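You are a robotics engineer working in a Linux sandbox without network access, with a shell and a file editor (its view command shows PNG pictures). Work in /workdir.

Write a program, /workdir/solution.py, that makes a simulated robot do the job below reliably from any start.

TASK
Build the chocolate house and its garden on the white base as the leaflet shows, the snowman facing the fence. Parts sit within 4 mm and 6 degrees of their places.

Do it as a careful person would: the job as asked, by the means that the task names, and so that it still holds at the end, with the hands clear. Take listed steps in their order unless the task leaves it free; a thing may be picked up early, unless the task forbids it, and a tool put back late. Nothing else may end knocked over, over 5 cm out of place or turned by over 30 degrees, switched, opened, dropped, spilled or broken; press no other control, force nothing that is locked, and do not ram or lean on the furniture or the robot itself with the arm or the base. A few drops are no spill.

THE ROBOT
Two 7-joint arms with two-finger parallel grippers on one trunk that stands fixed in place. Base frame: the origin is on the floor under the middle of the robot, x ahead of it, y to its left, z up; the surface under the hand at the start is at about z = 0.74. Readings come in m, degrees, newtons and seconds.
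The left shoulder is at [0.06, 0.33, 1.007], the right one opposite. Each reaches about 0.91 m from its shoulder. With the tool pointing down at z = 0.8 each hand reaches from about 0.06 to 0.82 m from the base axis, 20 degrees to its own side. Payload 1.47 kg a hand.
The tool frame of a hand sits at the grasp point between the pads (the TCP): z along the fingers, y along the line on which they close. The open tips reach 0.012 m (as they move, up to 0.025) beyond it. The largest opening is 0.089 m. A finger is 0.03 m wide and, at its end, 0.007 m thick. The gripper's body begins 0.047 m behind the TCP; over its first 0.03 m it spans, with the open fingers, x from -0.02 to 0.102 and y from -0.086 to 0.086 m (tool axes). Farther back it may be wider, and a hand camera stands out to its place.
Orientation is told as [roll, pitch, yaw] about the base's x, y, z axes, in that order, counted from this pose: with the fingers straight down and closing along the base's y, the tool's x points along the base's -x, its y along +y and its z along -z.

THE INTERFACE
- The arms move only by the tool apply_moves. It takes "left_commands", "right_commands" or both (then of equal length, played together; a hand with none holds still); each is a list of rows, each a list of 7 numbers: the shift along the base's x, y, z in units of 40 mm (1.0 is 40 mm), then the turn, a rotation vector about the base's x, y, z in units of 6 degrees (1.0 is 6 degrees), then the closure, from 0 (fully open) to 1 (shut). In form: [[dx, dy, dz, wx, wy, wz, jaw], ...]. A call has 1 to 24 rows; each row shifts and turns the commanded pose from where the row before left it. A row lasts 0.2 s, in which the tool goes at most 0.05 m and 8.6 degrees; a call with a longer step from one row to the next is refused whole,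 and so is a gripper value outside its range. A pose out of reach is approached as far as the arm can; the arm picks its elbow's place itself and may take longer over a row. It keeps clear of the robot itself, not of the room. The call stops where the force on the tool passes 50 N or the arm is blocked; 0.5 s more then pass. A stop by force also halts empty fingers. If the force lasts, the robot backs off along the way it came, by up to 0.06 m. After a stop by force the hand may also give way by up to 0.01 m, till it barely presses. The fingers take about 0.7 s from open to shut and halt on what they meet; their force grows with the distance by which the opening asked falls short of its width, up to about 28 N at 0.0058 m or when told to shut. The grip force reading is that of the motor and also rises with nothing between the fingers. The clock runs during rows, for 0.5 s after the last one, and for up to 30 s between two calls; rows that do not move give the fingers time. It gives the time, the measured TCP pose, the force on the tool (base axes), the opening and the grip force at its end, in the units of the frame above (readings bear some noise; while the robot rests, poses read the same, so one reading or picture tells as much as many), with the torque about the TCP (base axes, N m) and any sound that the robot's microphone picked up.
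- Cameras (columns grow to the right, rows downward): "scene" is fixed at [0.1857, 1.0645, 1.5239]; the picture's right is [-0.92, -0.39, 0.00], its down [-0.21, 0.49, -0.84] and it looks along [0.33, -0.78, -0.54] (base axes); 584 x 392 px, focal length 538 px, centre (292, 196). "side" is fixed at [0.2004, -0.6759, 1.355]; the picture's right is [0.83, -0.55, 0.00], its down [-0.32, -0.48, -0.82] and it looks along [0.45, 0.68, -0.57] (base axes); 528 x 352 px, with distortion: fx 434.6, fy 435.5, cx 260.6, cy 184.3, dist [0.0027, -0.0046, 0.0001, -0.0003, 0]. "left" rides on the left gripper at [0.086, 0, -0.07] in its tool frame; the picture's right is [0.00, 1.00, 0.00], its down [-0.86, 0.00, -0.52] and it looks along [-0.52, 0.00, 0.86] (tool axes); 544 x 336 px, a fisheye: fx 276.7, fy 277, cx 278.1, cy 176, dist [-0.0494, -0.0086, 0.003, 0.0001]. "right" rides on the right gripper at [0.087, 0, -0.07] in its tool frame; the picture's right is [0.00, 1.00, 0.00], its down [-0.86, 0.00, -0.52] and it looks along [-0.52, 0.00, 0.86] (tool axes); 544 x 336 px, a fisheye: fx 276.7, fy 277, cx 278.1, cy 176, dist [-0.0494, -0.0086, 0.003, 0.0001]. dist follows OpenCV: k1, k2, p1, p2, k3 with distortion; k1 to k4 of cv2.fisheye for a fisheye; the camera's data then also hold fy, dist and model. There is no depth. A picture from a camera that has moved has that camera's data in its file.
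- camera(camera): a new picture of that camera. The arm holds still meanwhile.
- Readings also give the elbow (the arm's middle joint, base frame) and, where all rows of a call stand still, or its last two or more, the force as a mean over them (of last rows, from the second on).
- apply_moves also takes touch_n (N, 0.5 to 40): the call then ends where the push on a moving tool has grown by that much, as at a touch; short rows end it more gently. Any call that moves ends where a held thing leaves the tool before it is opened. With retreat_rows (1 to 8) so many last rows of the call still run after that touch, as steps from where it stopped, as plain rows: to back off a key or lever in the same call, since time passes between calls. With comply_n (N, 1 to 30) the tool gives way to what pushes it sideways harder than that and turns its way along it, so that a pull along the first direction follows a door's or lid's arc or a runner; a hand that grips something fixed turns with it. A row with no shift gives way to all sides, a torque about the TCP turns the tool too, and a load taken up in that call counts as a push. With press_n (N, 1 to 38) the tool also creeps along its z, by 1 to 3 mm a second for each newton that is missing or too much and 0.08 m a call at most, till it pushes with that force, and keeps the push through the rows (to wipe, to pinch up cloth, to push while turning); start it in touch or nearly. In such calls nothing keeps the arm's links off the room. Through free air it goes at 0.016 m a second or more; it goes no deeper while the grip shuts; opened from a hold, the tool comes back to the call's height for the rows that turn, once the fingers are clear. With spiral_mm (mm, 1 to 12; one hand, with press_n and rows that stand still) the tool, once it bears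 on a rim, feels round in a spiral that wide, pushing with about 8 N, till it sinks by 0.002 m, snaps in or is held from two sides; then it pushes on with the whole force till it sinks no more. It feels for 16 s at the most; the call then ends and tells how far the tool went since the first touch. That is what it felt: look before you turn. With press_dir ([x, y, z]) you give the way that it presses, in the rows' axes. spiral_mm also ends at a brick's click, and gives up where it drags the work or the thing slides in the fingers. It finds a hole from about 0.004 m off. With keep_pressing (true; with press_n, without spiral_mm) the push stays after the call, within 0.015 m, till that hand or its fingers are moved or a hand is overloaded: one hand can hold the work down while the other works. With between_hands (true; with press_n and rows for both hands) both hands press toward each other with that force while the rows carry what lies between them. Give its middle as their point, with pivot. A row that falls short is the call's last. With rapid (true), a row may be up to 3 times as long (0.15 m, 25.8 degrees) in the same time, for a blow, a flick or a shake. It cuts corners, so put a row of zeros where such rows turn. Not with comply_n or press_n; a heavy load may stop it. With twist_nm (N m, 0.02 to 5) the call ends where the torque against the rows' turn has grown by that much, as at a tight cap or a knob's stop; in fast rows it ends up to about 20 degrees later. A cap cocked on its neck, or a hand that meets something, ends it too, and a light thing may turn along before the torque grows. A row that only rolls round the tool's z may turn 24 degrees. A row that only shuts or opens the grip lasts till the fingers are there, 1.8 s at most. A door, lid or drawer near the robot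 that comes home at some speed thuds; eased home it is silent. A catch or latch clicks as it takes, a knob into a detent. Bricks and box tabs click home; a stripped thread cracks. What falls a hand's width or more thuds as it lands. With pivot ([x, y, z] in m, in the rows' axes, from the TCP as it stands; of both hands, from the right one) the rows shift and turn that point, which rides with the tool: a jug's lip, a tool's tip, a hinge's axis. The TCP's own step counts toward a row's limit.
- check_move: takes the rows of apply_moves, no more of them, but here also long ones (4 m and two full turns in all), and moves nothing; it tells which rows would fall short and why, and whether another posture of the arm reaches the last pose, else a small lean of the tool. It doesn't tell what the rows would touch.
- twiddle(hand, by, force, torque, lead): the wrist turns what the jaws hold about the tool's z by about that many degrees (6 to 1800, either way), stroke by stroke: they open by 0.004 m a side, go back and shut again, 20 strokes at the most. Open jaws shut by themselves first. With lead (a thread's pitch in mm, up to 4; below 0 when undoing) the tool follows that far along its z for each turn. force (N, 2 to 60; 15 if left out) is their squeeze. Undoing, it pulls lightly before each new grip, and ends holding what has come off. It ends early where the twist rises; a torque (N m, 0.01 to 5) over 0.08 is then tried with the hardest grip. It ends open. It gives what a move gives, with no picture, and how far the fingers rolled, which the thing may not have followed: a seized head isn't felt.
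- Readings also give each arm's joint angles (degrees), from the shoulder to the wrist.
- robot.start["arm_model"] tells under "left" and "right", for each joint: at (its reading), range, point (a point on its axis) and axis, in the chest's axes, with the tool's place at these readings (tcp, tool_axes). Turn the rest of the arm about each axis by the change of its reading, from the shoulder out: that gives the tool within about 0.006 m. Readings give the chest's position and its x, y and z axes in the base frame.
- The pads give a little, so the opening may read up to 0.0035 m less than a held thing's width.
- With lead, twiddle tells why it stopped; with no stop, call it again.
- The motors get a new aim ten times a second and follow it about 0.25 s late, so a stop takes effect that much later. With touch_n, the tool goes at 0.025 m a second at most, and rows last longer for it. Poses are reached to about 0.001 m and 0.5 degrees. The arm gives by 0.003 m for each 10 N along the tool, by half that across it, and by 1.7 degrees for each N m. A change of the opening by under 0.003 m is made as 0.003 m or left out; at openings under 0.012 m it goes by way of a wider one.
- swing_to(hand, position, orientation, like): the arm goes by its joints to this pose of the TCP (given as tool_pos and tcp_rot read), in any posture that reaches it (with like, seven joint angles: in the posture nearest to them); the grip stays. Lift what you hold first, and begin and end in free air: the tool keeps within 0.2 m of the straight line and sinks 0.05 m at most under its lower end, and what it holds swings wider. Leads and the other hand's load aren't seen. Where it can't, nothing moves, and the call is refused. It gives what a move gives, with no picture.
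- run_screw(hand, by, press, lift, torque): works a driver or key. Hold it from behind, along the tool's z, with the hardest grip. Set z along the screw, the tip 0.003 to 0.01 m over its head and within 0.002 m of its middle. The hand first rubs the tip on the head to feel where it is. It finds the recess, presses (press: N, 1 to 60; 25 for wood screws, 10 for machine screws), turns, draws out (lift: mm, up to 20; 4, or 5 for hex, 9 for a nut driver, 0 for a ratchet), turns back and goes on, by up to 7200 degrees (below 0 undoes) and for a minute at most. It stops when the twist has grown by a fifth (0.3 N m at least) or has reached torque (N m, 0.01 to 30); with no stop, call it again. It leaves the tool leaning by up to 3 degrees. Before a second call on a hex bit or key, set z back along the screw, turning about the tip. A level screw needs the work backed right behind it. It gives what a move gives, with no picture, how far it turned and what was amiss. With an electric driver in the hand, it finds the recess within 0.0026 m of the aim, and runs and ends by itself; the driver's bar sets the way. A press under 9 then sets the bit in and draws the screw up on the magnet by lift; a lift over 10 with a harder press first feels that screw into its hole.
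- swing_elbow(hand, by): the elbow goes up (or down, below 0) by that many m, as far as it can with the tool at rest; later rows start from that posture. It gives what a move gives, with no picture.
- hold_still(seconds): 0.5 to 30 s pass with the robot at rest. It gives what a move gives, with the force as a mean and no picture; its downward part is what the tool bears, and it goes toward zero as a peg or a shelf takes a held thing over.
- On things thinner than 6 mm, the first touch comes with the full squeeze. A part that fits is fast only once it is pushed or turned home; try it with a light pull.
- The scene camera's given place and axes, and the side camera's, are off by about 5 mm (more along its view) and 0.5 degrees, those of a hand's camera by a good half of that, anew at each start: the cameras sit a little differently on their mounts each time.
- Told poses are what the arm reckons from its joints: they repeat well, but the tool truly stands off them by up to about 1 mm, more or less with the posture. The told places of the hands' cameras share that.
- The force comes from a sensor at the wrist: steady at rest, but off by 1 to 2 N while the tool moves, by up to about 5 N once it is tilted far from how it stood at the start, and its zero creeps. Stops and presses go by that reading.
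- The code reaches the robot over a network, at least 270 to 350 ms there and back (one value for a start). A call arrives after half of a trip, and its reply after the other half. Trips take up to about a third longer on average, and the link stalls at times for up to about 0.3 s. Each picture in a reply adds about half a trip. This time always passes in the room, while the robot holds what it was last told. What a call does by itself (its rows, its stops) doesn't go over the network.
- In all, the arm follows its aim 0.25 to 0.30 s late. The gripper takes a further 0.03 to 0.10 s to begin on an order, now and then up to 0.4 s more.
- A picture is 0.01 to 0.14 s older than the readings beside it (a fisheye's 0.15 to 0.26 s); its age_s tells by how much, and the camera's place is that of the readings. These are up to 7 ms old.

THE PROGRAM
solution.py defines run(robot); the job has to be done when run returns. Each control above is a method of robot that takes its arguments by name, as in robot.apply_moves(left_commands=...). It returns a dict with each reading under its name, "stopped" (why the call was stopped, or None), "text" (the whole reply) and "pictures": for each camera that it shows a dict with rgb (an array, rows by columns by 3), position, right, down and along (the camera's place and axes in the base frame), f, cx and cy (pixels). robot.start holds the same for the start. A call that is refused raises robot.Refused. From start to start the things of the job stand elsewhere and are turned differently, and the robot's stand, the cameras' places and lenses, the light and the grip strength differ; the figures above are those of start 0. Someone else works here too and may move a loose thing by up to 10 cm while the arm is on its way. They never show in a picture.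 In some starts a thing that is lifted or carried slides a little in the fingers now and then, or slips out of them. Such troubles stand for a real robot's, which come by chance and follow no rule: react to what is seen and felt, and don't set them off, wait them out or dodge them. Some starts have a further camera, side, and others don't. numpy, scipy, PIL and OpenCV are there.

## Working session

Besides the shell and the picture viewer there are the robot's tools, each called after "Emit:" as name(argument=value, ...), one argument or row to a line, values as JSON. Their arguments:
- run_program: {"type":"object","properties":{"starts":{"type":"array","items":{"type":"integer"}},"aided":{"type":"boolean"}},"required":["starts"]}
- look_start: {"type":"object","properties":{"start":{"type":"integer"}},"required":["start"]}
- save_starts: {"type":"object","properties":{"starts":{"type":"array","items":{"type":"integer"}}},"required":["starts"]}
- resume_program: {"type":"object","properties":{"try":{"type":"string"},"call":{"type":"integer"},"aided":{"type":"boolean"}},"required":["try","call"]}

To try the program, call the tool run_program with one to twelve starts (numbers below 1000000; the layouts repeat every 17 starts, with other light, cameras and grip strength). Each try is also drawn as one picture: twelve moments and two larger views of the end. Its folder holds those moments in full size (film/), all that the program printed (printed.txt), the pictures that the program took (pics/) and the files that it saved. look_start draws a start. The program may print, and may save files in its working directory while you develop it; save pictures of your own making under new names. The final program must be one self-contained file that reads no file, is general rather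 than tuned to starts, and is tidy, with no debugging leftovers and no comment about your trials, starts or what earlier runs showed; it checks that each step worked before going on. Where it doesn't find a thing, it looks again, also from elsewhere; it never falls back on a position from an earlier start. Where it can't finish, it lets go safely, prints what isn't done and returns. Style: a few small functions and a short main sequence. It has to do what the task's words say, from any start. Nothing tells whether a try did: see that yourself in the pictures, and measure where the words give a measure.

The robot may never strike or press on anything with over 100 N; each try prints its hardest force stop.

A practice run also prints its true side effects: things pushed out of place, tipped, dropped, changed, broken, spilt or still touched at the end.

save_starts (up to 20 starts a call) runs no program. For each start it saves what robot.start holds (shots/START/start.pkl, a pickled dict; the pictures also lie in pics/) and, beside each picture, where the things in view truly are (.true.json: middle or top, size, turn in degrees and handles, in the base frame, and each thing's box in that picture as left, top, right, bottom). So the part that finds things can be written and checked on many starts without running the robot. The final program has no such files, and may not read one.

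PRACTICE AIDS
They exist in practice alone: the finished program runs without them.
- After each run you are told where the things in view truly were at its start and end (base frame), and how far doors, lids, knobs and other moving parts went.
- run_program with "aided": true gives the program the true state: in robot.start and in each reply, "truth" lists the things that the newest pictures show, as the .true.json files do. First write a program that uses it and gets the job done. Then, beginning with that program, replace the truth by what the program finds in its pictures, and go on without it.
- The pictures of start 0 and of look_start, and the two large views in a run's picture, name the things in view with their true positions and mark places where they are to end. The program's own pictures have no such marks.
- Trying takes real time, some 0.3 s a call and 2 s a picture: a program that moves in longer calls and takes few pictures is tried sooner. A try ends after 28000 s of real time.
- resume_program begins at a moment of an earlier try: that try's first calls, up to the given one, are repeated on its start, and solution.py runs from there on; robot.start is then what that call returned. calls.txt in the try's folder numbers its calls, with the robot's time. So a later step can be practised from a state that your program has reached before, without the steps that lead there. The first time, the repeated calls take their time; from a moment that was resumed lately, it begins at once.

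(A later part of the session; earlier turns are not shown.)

View /workdir/v/s0_scene.png

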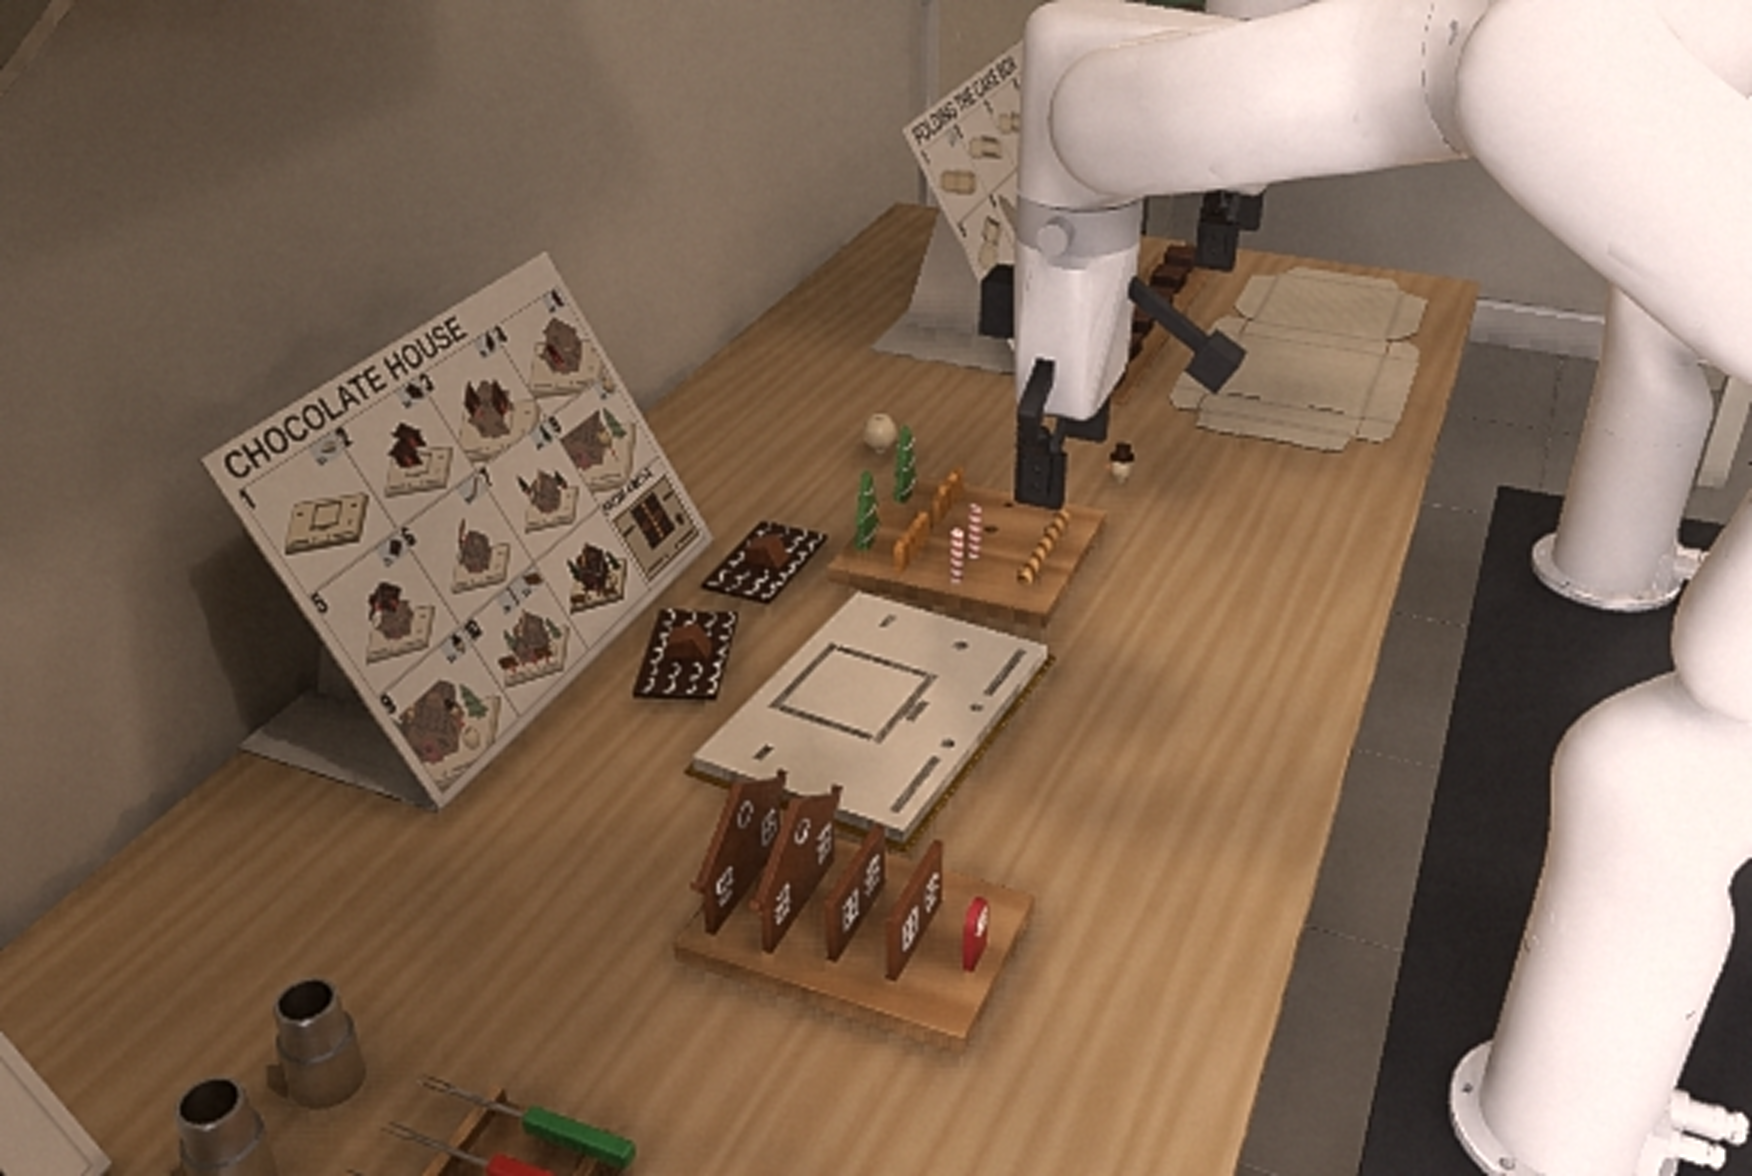

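View /workdir/v/s0_side.png

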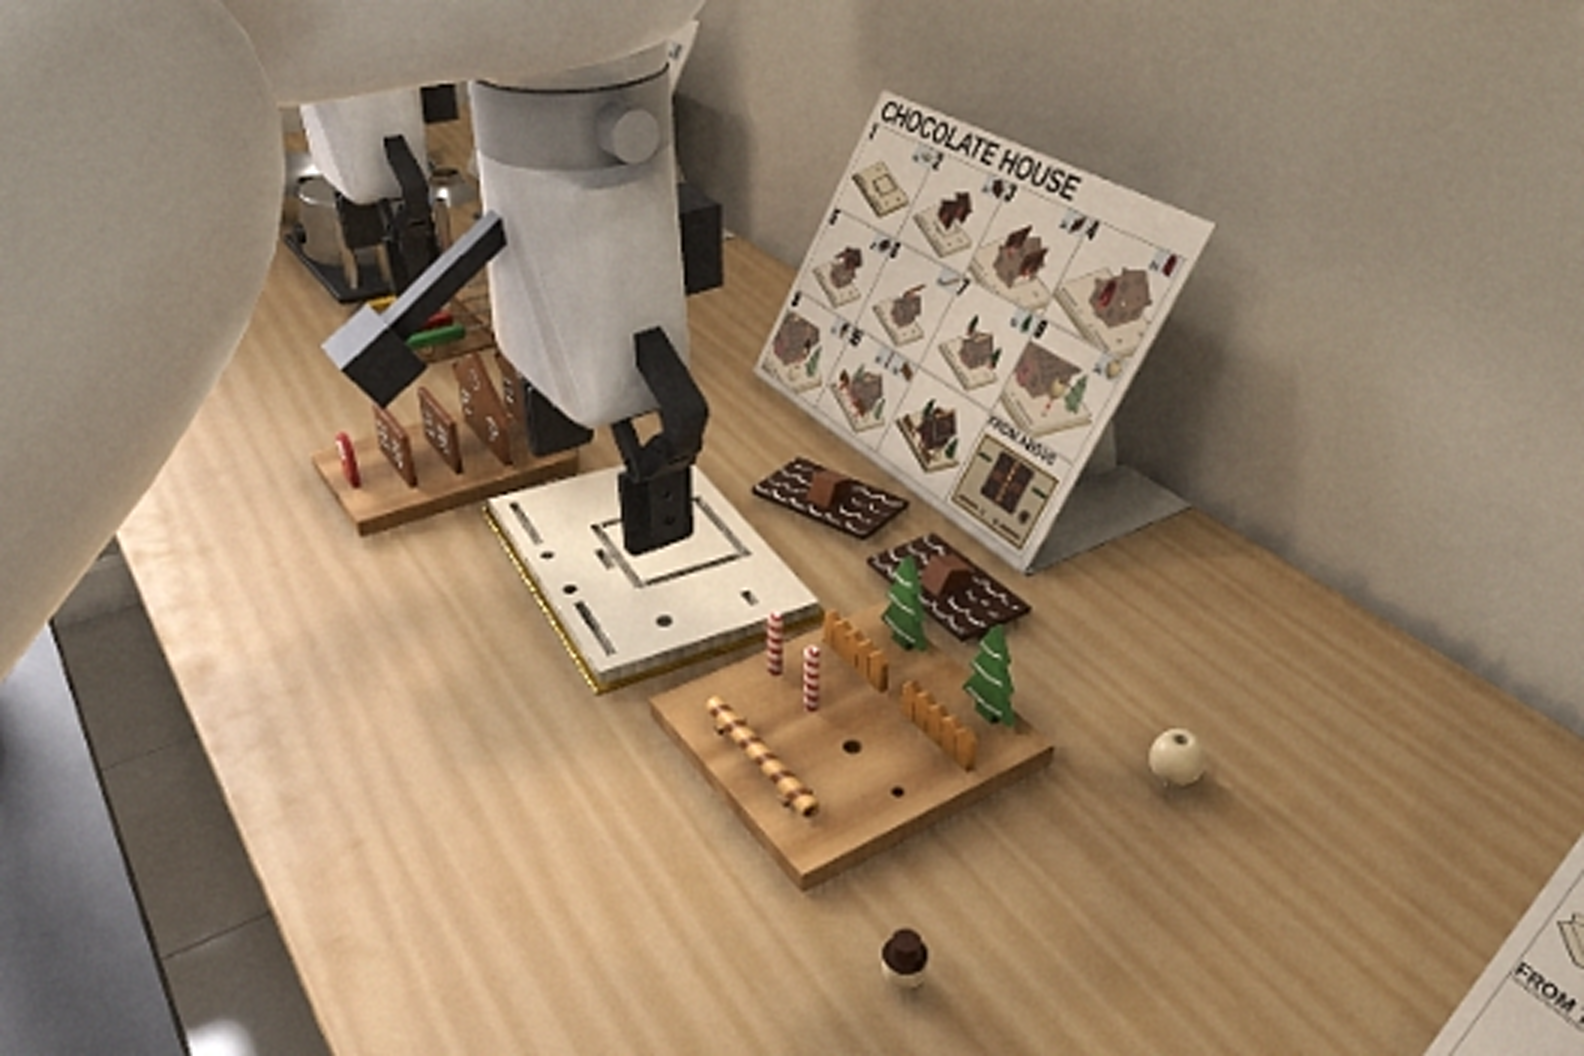

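View /workdir/v/s0_left.png

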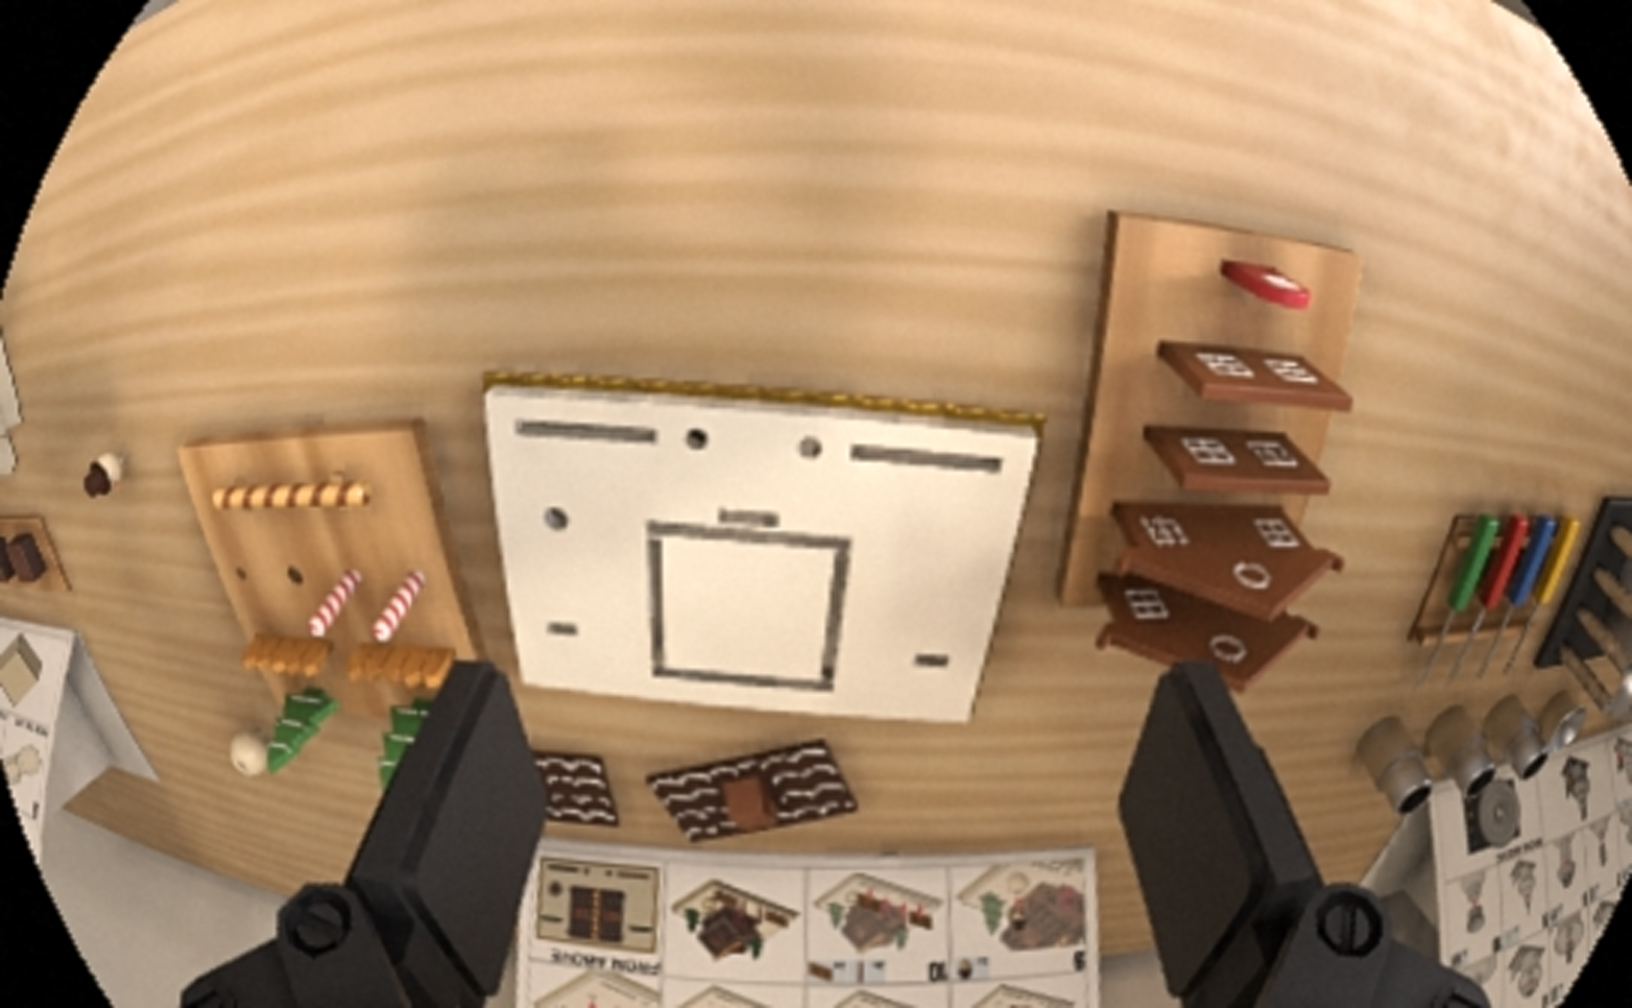

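View /workdir/v/s0_right.png

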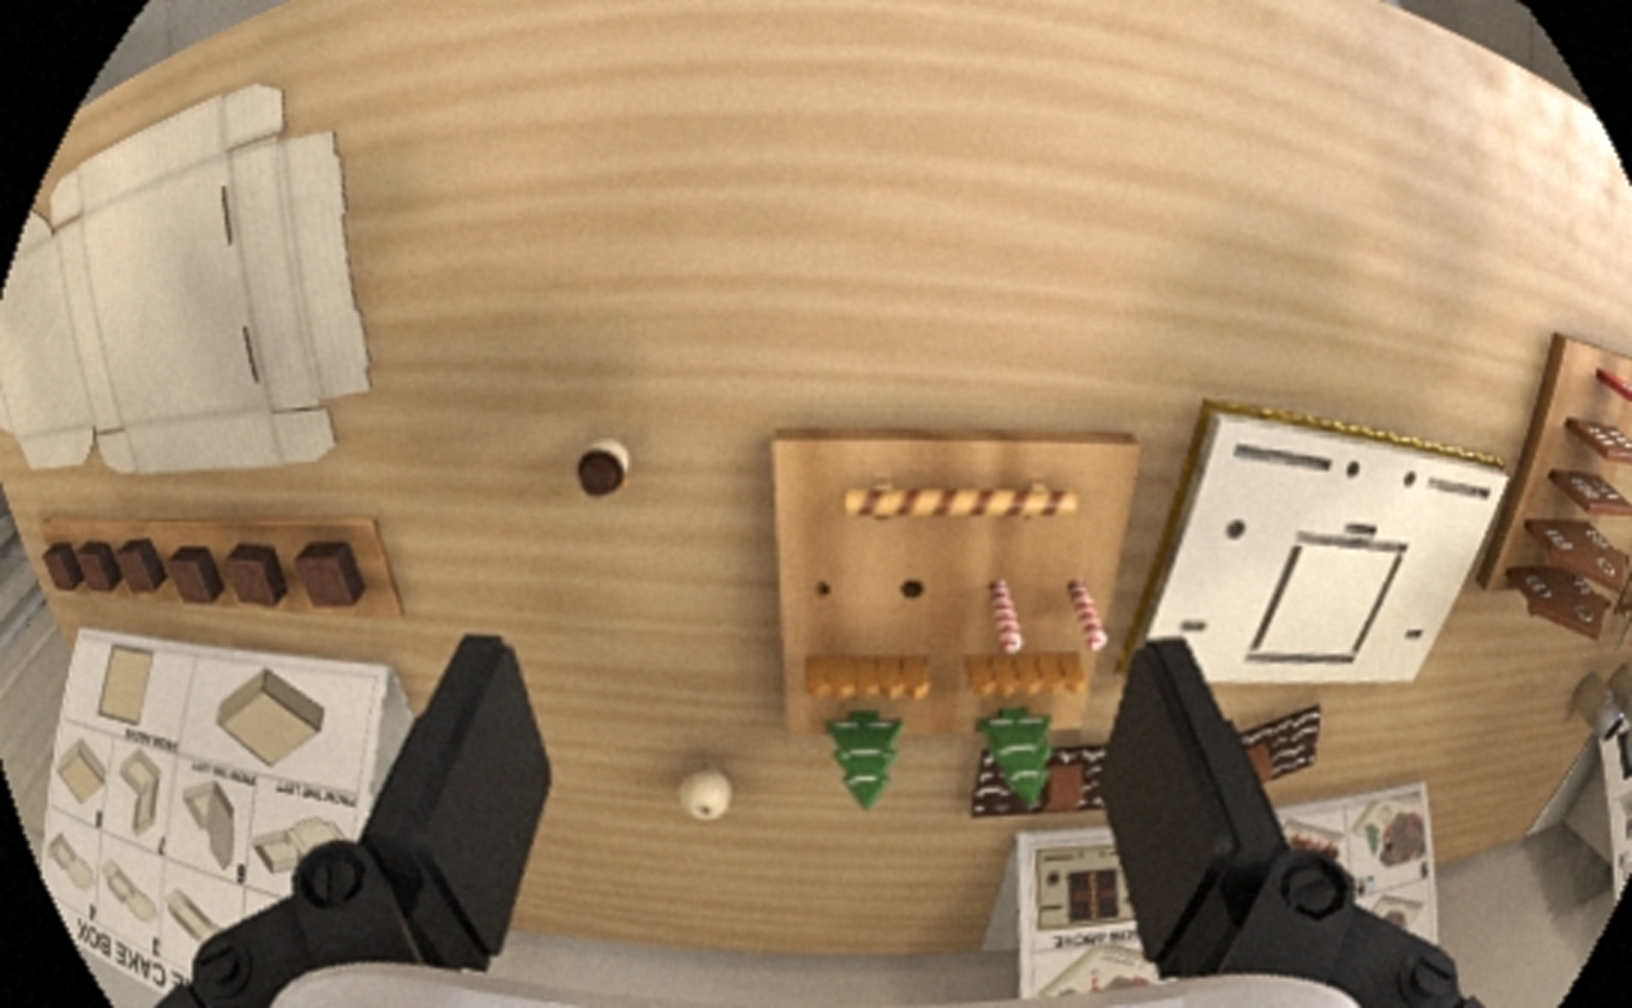

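```bash
cd /workdir; python3 -c "
import cv2, numpy as np
for nm,rng in (('a',range(1,9)),('b',range(9,17))):
    rows=[]
    for s in rng:
        ims=[cv2.imread(f'shots/{s}/pics/000_{c}.png') for c in ('right','left')]
        r=np.hstack(ims); cv2.putText(r,str(s),(5,25),0,0.9,(0,255,255),2); rows.append(r)
    cv2.imwrite(f'v/m_{nm}.png',np.vstack([np.hstack(rows[i:i+2]) for i in range(0,8,2)]))
"
python3 -c "
import json,glob,pickle
for s in range(17):
    seen={}
    for f in sorted(glob.glob(f'shots/{s}/pics/*.true.json')):
        d=json.load(open(f))
        for t in d['things']:
            seen[(t['name'],tuple(t['centre']))]=t
    st=pickle.load(open(f'shots/{s}/start.pkl','rb'))
    print('---',s, list(st['pictures']), st['left_tool_pos'], st['right_tool_pos'], st['chest position'])
    print('   ', '; '.join(f\"{t['name']} {t['centre']} {t['yaw']:.0f}\" for k,t in sorted(seen.items()) if t['name'] not in ('candy stick','side wall','fence panel','gable wall','fir tree')))
"
```

```text
--- 0 ['scene', 'right', 'left', 'side'] [0.4352, 0.1571, 1.0269] [0.4116, -0.2129, 1.0525] [0.0, 0.0, 1.0071]
    door slab [0.42, 0.346, 0.774] -91; roof slab [0.763, 0.105, 0.755] -161; roof slab [0.767, -0.052, 0.755] 180; snow base [0.586, 0.114, 0.748] -95; snowman body [0.758, -0.299, 0.759] 118; wafer roll [0.532, -0.147, 0.762] 0
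--- 1 ['scene', 'right', 'left', 'side'] [0.4231, 0.1867, 1.076] [0.421, -0.1927, 1.0159] [-0.0002, -0.0, 1.0068]
    door slab [0.481, 0.386, 0.774] -116; roof slab [0.655, 0.135, 0.755] 165; roof slab [0.717, -0.01, 0.755] 179; snow base [0.431, 0.086, 0.748] -7; snowman body [0.401, -0.113, 0.759] 115; wafer roll [0.49, -0.201, 0.762] -1
--- 2 ['scene', 'right', 'left', 'side'] [0.4631, 0.2678, 1.0122] [0.4255, -0.1833, 1.0515] [-0.0, -0.0, 1.0072]
    door slab [0.4, 0.401, 0.774] -100; roof slab [0.361, 0.14, 0.755] -3; roof slab [0.716, 0.026, 0.755] 179; snow base [0.561, 0.106, 0.748] -90; snowman body [0.686, -0.138, 0.759] -59; wafer roll [0.411, -0.142, 0.762] -1
--- 3 ['scene', 'right', 'left', 'side'] [0.4231, 0.1876, 1.0791] [0.4457, -0.1248, 1.0509] [-0.0001, 0.0, 1.0069]
    door slab [0.585, 0.354, 0.774] -90; roof slab [0.71, 0.197, 0.755] -167; roof slab [0.744, 0.041, 0.755] 178; snow base [0.443, 0.152, 0.748] -7; snowman body [0.492, -0.29, 0.759] -4; wafer roll [0.483, -0.112, 0.762] -17
--- 4 ['scene', 'right', 'left', 'side'] [0.4493, 0.1108, 1.0015] [0.4642, -0.2162, 1.0148] [0.0001, 0.0, 1.007]
    door slab [0.596, 0.249, 0.774] -83; roof slab [0.759, 0.094, 0.755] -176; roof slab [0.767, -0.054, 0.755] -174; snow base [0.541, 0.009, 0.748] 154; snowman body [0.662, -0.442, 0.759] 44; wafer roll [0.461, -0.261, 0.762] 1
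--- 5 ['scene', 'right', 'left', 'side'] [0.3983, 0.2355, 1.0585] [0.449, -0.1103, 1.0177] [-0.0001, -0.0, 1.0069]
    door slab [0.512, 0.364, 0.774] -80; roof slab [0.66, 0.015, 0.755] -173; roof slab [0.696, 0.207, 0.755] -170; snow base [0.4, 0.122, 0.748] 4; snowman body [0.387, -0.048, 0.759] 117; wafer roll [0.495, -0.165, 0.762] 0
--- 6 ['scene', 'right', 'left', 'side'] [0.4571, 0.0707, 0.9967] [0.4062, -0.3072, 1.0634] [0.0001, -0.0002, 1.0068]
    door slab [0.409, 0.266, 0.774] -84; roof slab [0.721, 0.08, 0.755] -172; roof slab [0.73, -0.072, 0.755] -179; snow base [0.496, -0.001, 0.748] 28; snowman body [0.581, -0.423, 0.759] -38; wafer roll [0.484, -0.268, 0.762] -1
--- 7 ['scene', 'right', 'left', 'side'] [0.4388, 0.1466, 1.066] [0.4394, -0.145, 0.9874] [-0.0001, -0.0001, 1.0071]
    door slab [0.395, 0.239, 0.774] -53; roof slab [0.697, 0.173, 0.755] -163; roof slab [0.714, -0.005, 0.755] 176; snow base [0.455, 0.027, 0.748] 12; snowman body [0.41, -0.141, 0.759] -56; wafer roll [0.495, -0.215, 0.762] 0
--- 8 ['scene', 'right', 'left', 'side'] [0.4473, 0.1195, 0.9833] [0.4112, -0.2122, 1.0529] [0.0001, 0.0, 1.0069]
    door slab [0.41, 0.311, 0.774] -100; roof slab [0.717, -0.017, 0.755] -180; roof slab [0.717, 0.136, 0.755] 177; snow base [0.498, 0.077, 0.748] 6; snowman body [0.561, -0.353, 0.759] 1; wafer roll [0.55, -0.199, 0.762] -2
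--- 9 ['scene', 'right', 'left', 'side'] [0.4925, 0.0991, 1.022] [0.4828, -0.3144, 1.0302] [-0.0, 0.0001, 1.0068]
    door slab [0.475, 0.271, 0.774] -88; roof slab [0.683, -0.055, 0.755] -158; roof slab [0.694, 0.098, 0.755] 171; snow base [0.445, -0.016, 0.748] -161; snowman body [0.538, -0.439, 0.759] -147; wafer roll [0.495, -0.265, 0.762] 0
--- 10 ['scene', 'right', 'left', 'side'] [0.4287, 0.1738, 1.0041] [0.463, -0.6524, 0.999] [-0.0001, 0.0001, 1.007]
    door slab [0.372, 0.342, 0.774] -96; roof slab [0.66, 0.294, 0.755] 36; roof slab [0.669, 0.03, 0.755] -180; snow base [0.416, 0.094, 0.748] -155; snowman body [0.372, -0.219, 0.759] -86; wafer roll [0.495, -0.165, 0.762] 0
--- 11 ['scene', 'right', 'left', 'side'] [0.5649, 0.2162, 0.9803] [0.4269, -0.275, 1.016] [-0.0001, -0.0, 1.007]
    door slab [0.48, 0.271, 0.774] -98; roof slab [0.769, 0.087, 0.755] -179; roof slab [0.77, -0.075, 0.755] -180; snow base [0.608, 0.012, 0.748] -85; snowman body [0.744, -0.332, 0.759] 173; wafer roll [0.509, -0.303, 0.762] 14
--- 12 ['scene', 'right', 'left', 'side'] [0.4373, 0.1505, 1.0304] [0.5066, -0.2658, 0.9926] [0.0001, -0.0001, 1.0069]
    door slab [0.555, 0.305, 0.774] -109; roof slab [0.661, 0.088, 0.755] -179; roof slab [0.684, -0.155, 0.755] 168; snow base [0.441, 0.039, 0.748] -13; snowman body [0.599, -0.345, 0.759] 74; wafer roll [0.378, -0.244, 0.762] 8
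--- 13 ['scene', 'right', 'left', 'side'] [0.3978, 0.2362, 1.0875] [0.4718, -0.6407, 1.0059] [0.0, -0.0, 1.007]
    door slab [0.469, 0.322, 0.774] -79; roof slab [0.767, 0.27, 0.755] 169; roof slab [0.768, 0.013, 0.755] -174; snow base [0.592, 0.094, 0.748] -90; snowman body [0.432, -0.001, 0.759] 173; wafer roll [0.553, -0.177, 0.762] 2
--- 14 ['scene', 'right', 'left', 'side'] [0.4353, 0.1581, 1.0553] [0.3619, -0.1498, 1.0875] [0.0, 0.0001, 1.007]
    door slab [0.463, 0.291, 0.774] -94; roof slab [0.754, -0.095, 0.755] -166; roof slab [0.764, 0.192, 0.755] 1; snow base [0.579, 0.043, 0.748] -90; snowman body [0.407, 0.078, 0.759] 36; wafer roll [0.5, -0.24, 0.762] -4
--- 15 ['scene', 'right', 'left', 'side'] [0.4743, 0.2589, 0.9928] [0.4511, -0.1036, 1.007] [0.0, -0.0, 1.0071]
    door slab [0.444, 0.394, 0.774] -96; roof slab [0.652, 0.204, 0.755] -146; roof slab [0.7, 0.04, 0.755] -172; snow base [0.421, 0.147, 0.748] -169; snowman body [0.347, -0.188, 0.759] -71; wafer roll [0.563, -0.194, 0.762] 16
--- 16 ['scene', 'right', 'left', 'side'] [0.4284, 0.175, 1.031] [0.4257, -0.1807, 1.0364] [-0.0002, -0.0001, 1.0069]
    door slab [0.425, 0.323, 0.774] -98; roof slab [0.673, -0.015, 0.755] -156; roof slab [0.689, 0.196, 0.755] -166; snow base [0.446, 0.053, 0.748] -177; snowman body [0.34, -0.112, 0.759] 43; wafer roll [0.521, -0.244, 0.762] -4
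```

View /workdir/v/m_a.png

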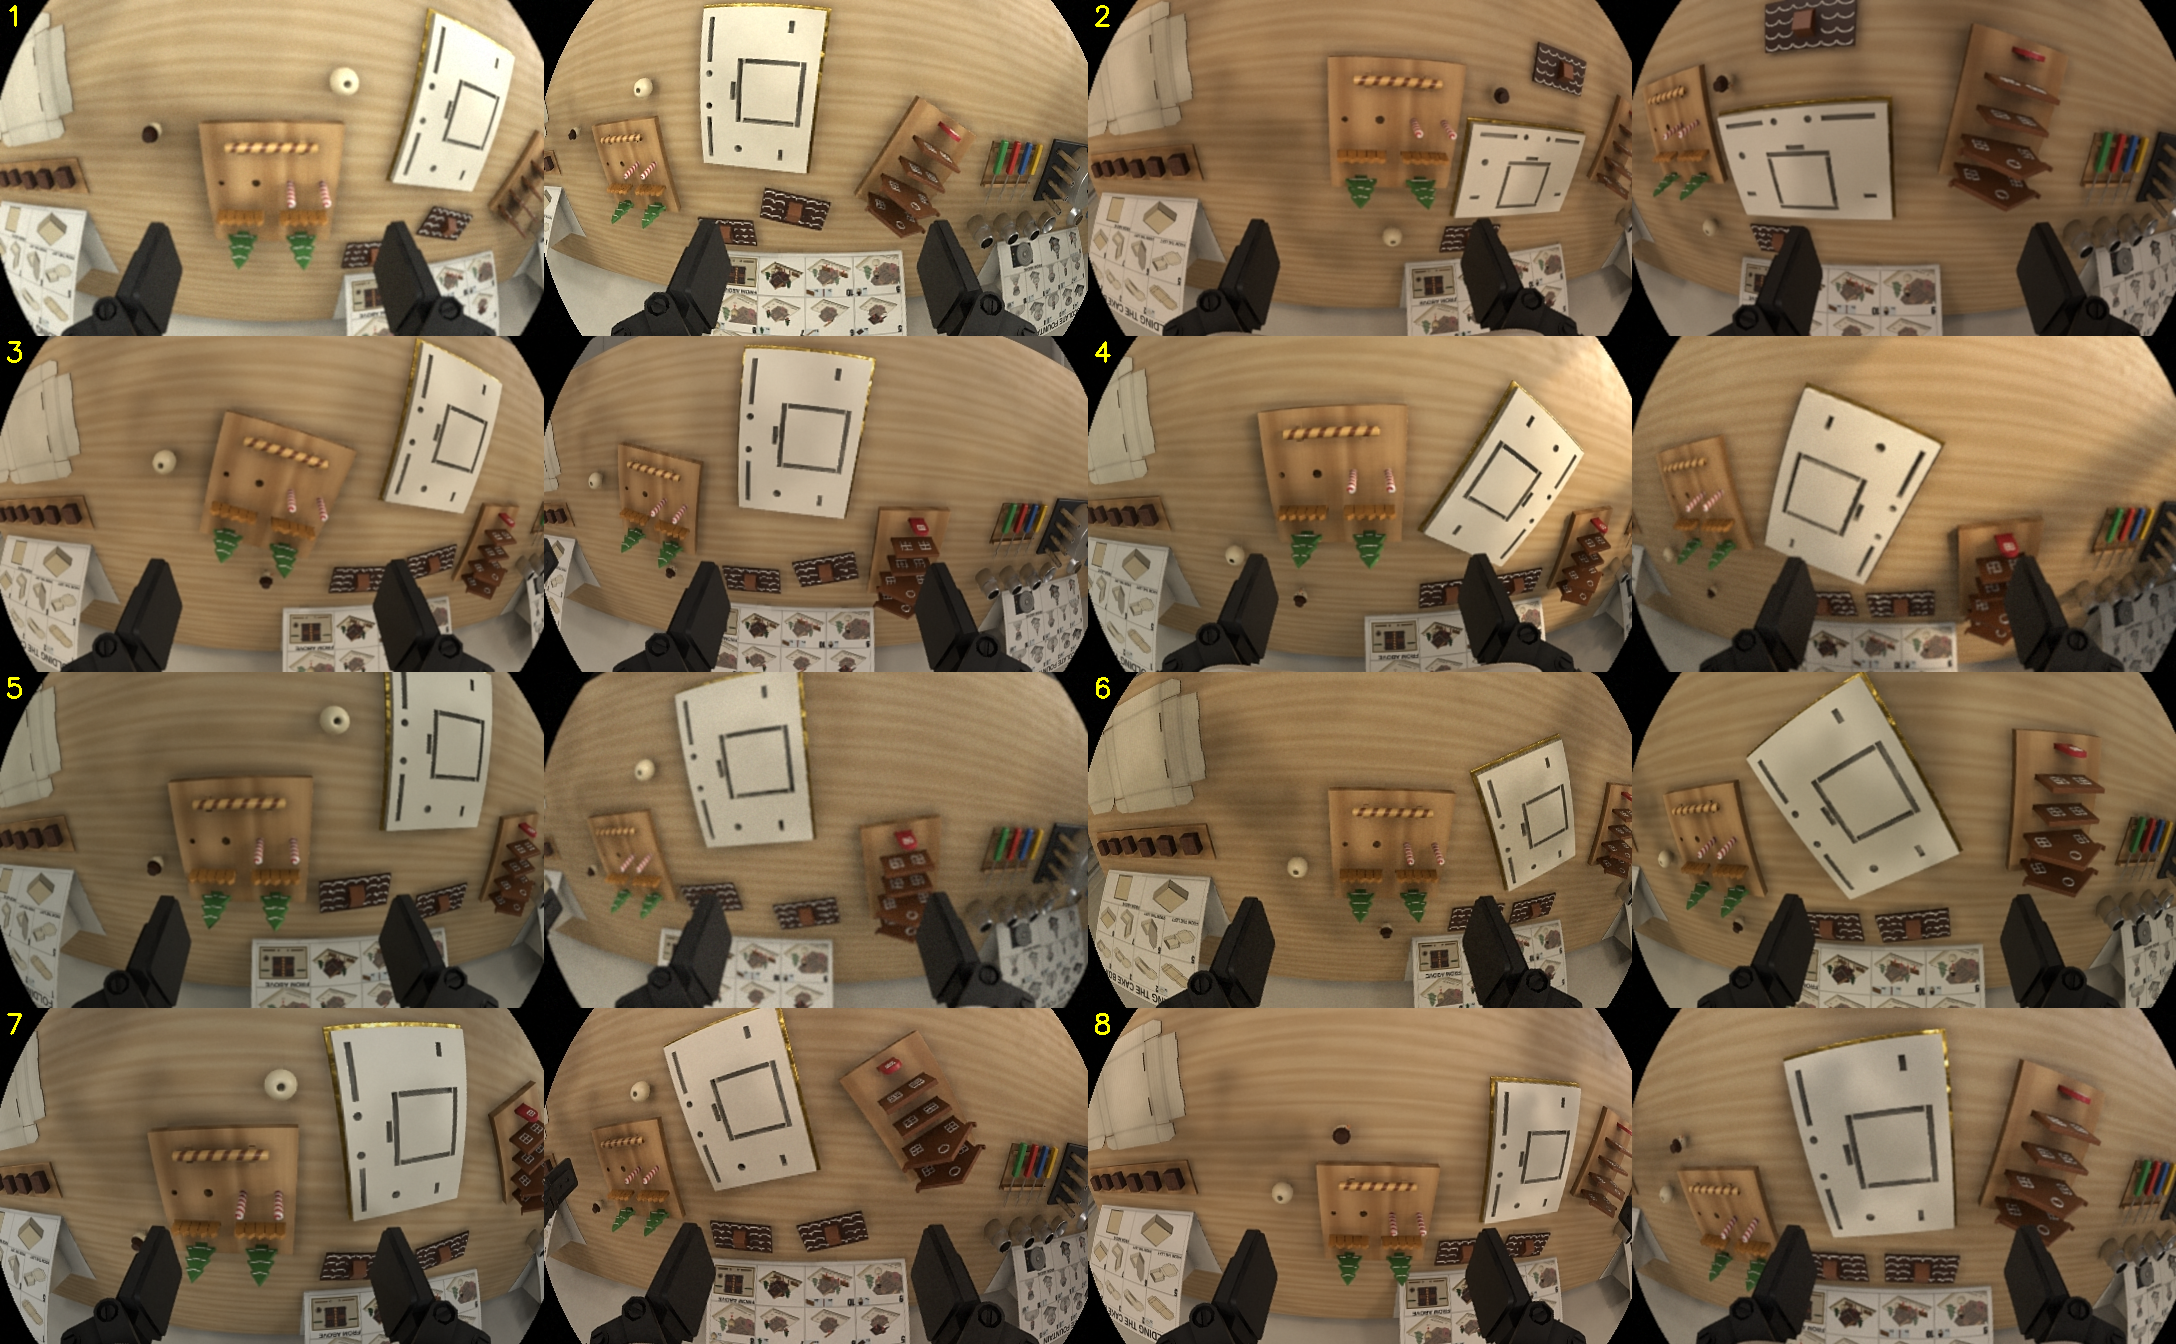

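View /workdir/v/m_b.png

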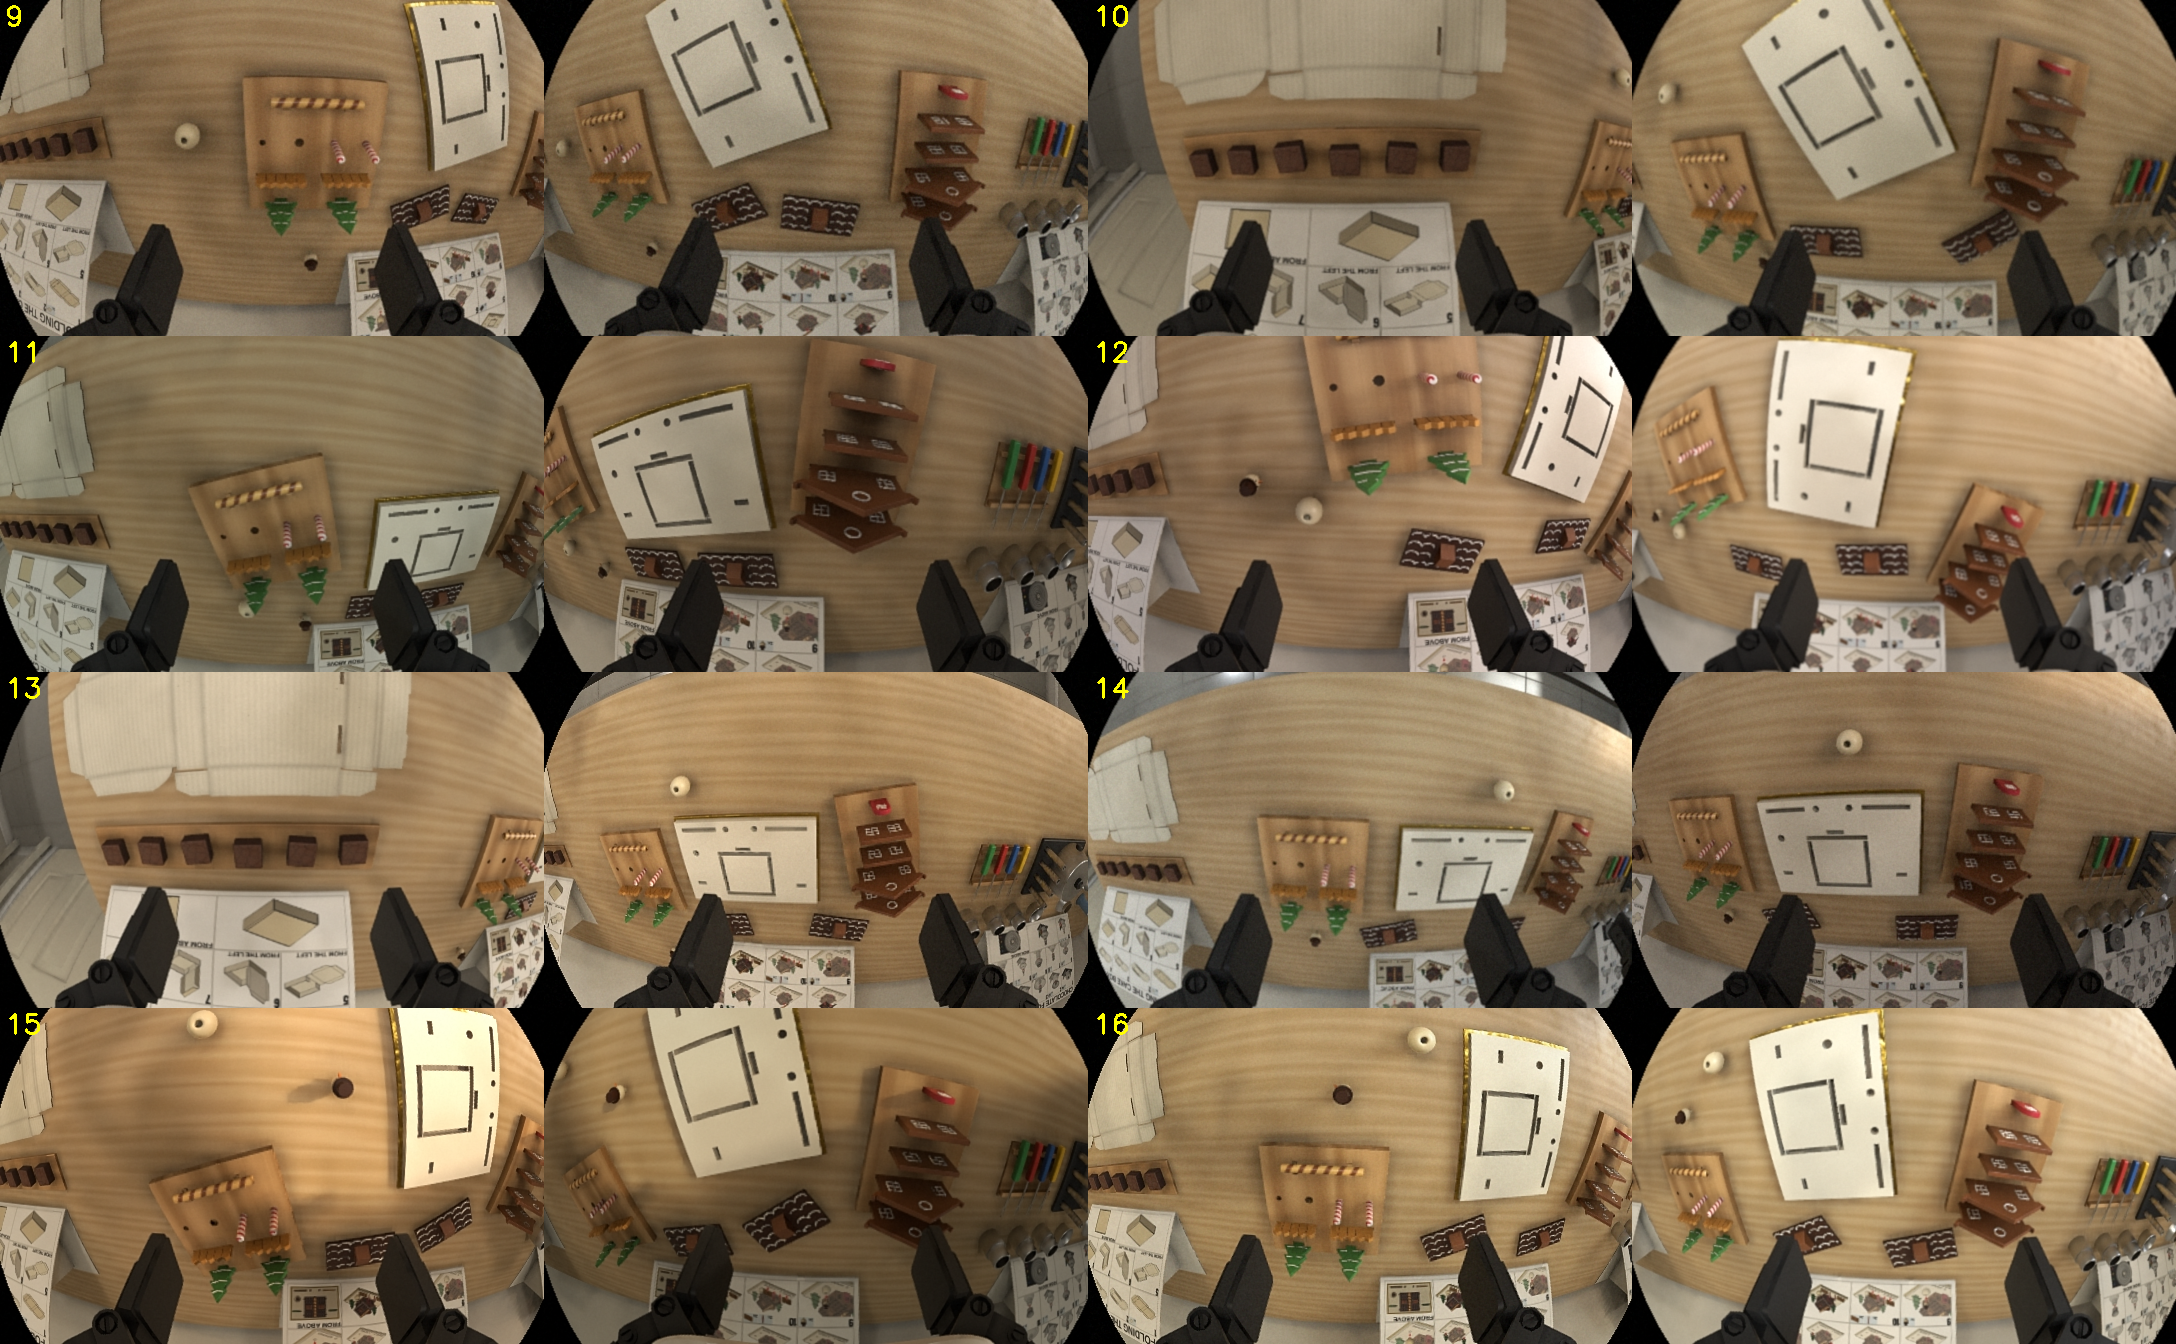

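```bash
cd /workdir; mkdir -p dev; cat > dev/lib0.py <<'EOF'
import numpy as np, cv2, pickle, time
from scipy.spatial.transform import Rotation as Rot
R0 = np.diag([-1.0, 1.0, -1.0])
def rot(roll=0, pitch=0, yaw=0):
    return Rot.from_euler('xyz', [roll, pitch, yaw], degrees=True).as_matrix() @ R0
class Hand:
    def __init__(s, robot, side):
        s.robot, s.side = robot, side
        s.last = robot.start
        s.sync(robot.start); s.jaw = 0.0 if robot.start[side+'_gripper_width']>0.08 else 1-robot.start[side+'_gripper_width']/0.089
    def sync(s, r):
        s.p = np.array(r[s.side+'_tool_pos']); s.R = rot(*r[s.side+'_tcp_rot'])
    def rows(s, p, R, step=0.04, turn=7.5, jaw=None):
        dp = np.array(p)-s.p; rv = Rot.from_matrix(R@s.R.T).as_rotvec(degrees=True)
        n = int(max(1, np.ceil(np.linalg.norm(dp)/step), np.ceil(np.linalg.norm(rv)/turn)))
        if jaw is not None: s.jaw = jaw
        return [list(dp/n/0.04)+list(rv/n/6)+[s.jaw] for _ in range(n)]
    def go(s, p, R=None, step=0.04, jaw=None, **kw):
        R = s.R if R is None else R
        rows = s.rows(p, R, step, jaw=jaw)
        for i in range(0, len(rows), 24):
            r = s.robot.apply_moves(**{s.side+'_commands': [[float(v) for v in q] for q in rows[i:i+24]]}, **kw)
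            s.last = r
            if r['stopped']: break
        if r['stopped']:
            print('STOP', r['stopped']); s.sync(r)
        else:
            s.p, s.R = np.array(p, float), R
        print(s.side, 'go', np.round(p,4), '->', r[s.side+'_tool_pos'], r[s.side+'_tcp_rot'], r[s.side+'_joint angles'], 'F', r[s.side+'_wrist_force'], 'w', r[s.side+'_gripper_width'], 't', r['time_s'])
        return r
    def snap(s, name):
        r = s.robot.camera(camera=s.side)
        pic = r['pictures'][s.side]
        pickle.dump(dict(pic=pic, reply={k:v for k,v in r.items() if k!='pictures'}), open(name+'.pkl','wb'))
        return pic
EOF
cat > dev/e1.py <<'EOF'
def run(robot):
    L = Hand(robot,'left'); Rr = Hand(robot,'right')
    r = Rr.go([0.35,-0.45,1.05], rot())
    print(r['text']); print(r.keys()); print(r['pictures'].keys())
    print(r.get('truth'))
    for i,(p,R) in enumerate([([0.70,0.08,0.98],rot(0,-30,0)),([0.76,0.15,0.95],rot(0,-30,0)),([0.76,0.02,0.95],rot(0,-30,0)),([0.74,0.02,0.87],rot(0,-30,0)),([0.74,0.15,0.87],rot(0,-30,0))]):
        L.go(p,R); robot.hold_still(seconds=0.5); L.snap(f'leaf{i}')
    r=robot.camera(camera='left'); print(r['text']); print(r.get('truth'))
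EOF
cat dev/lib0.py dev/e1.py > solution.py
```

```text
(no output)
```

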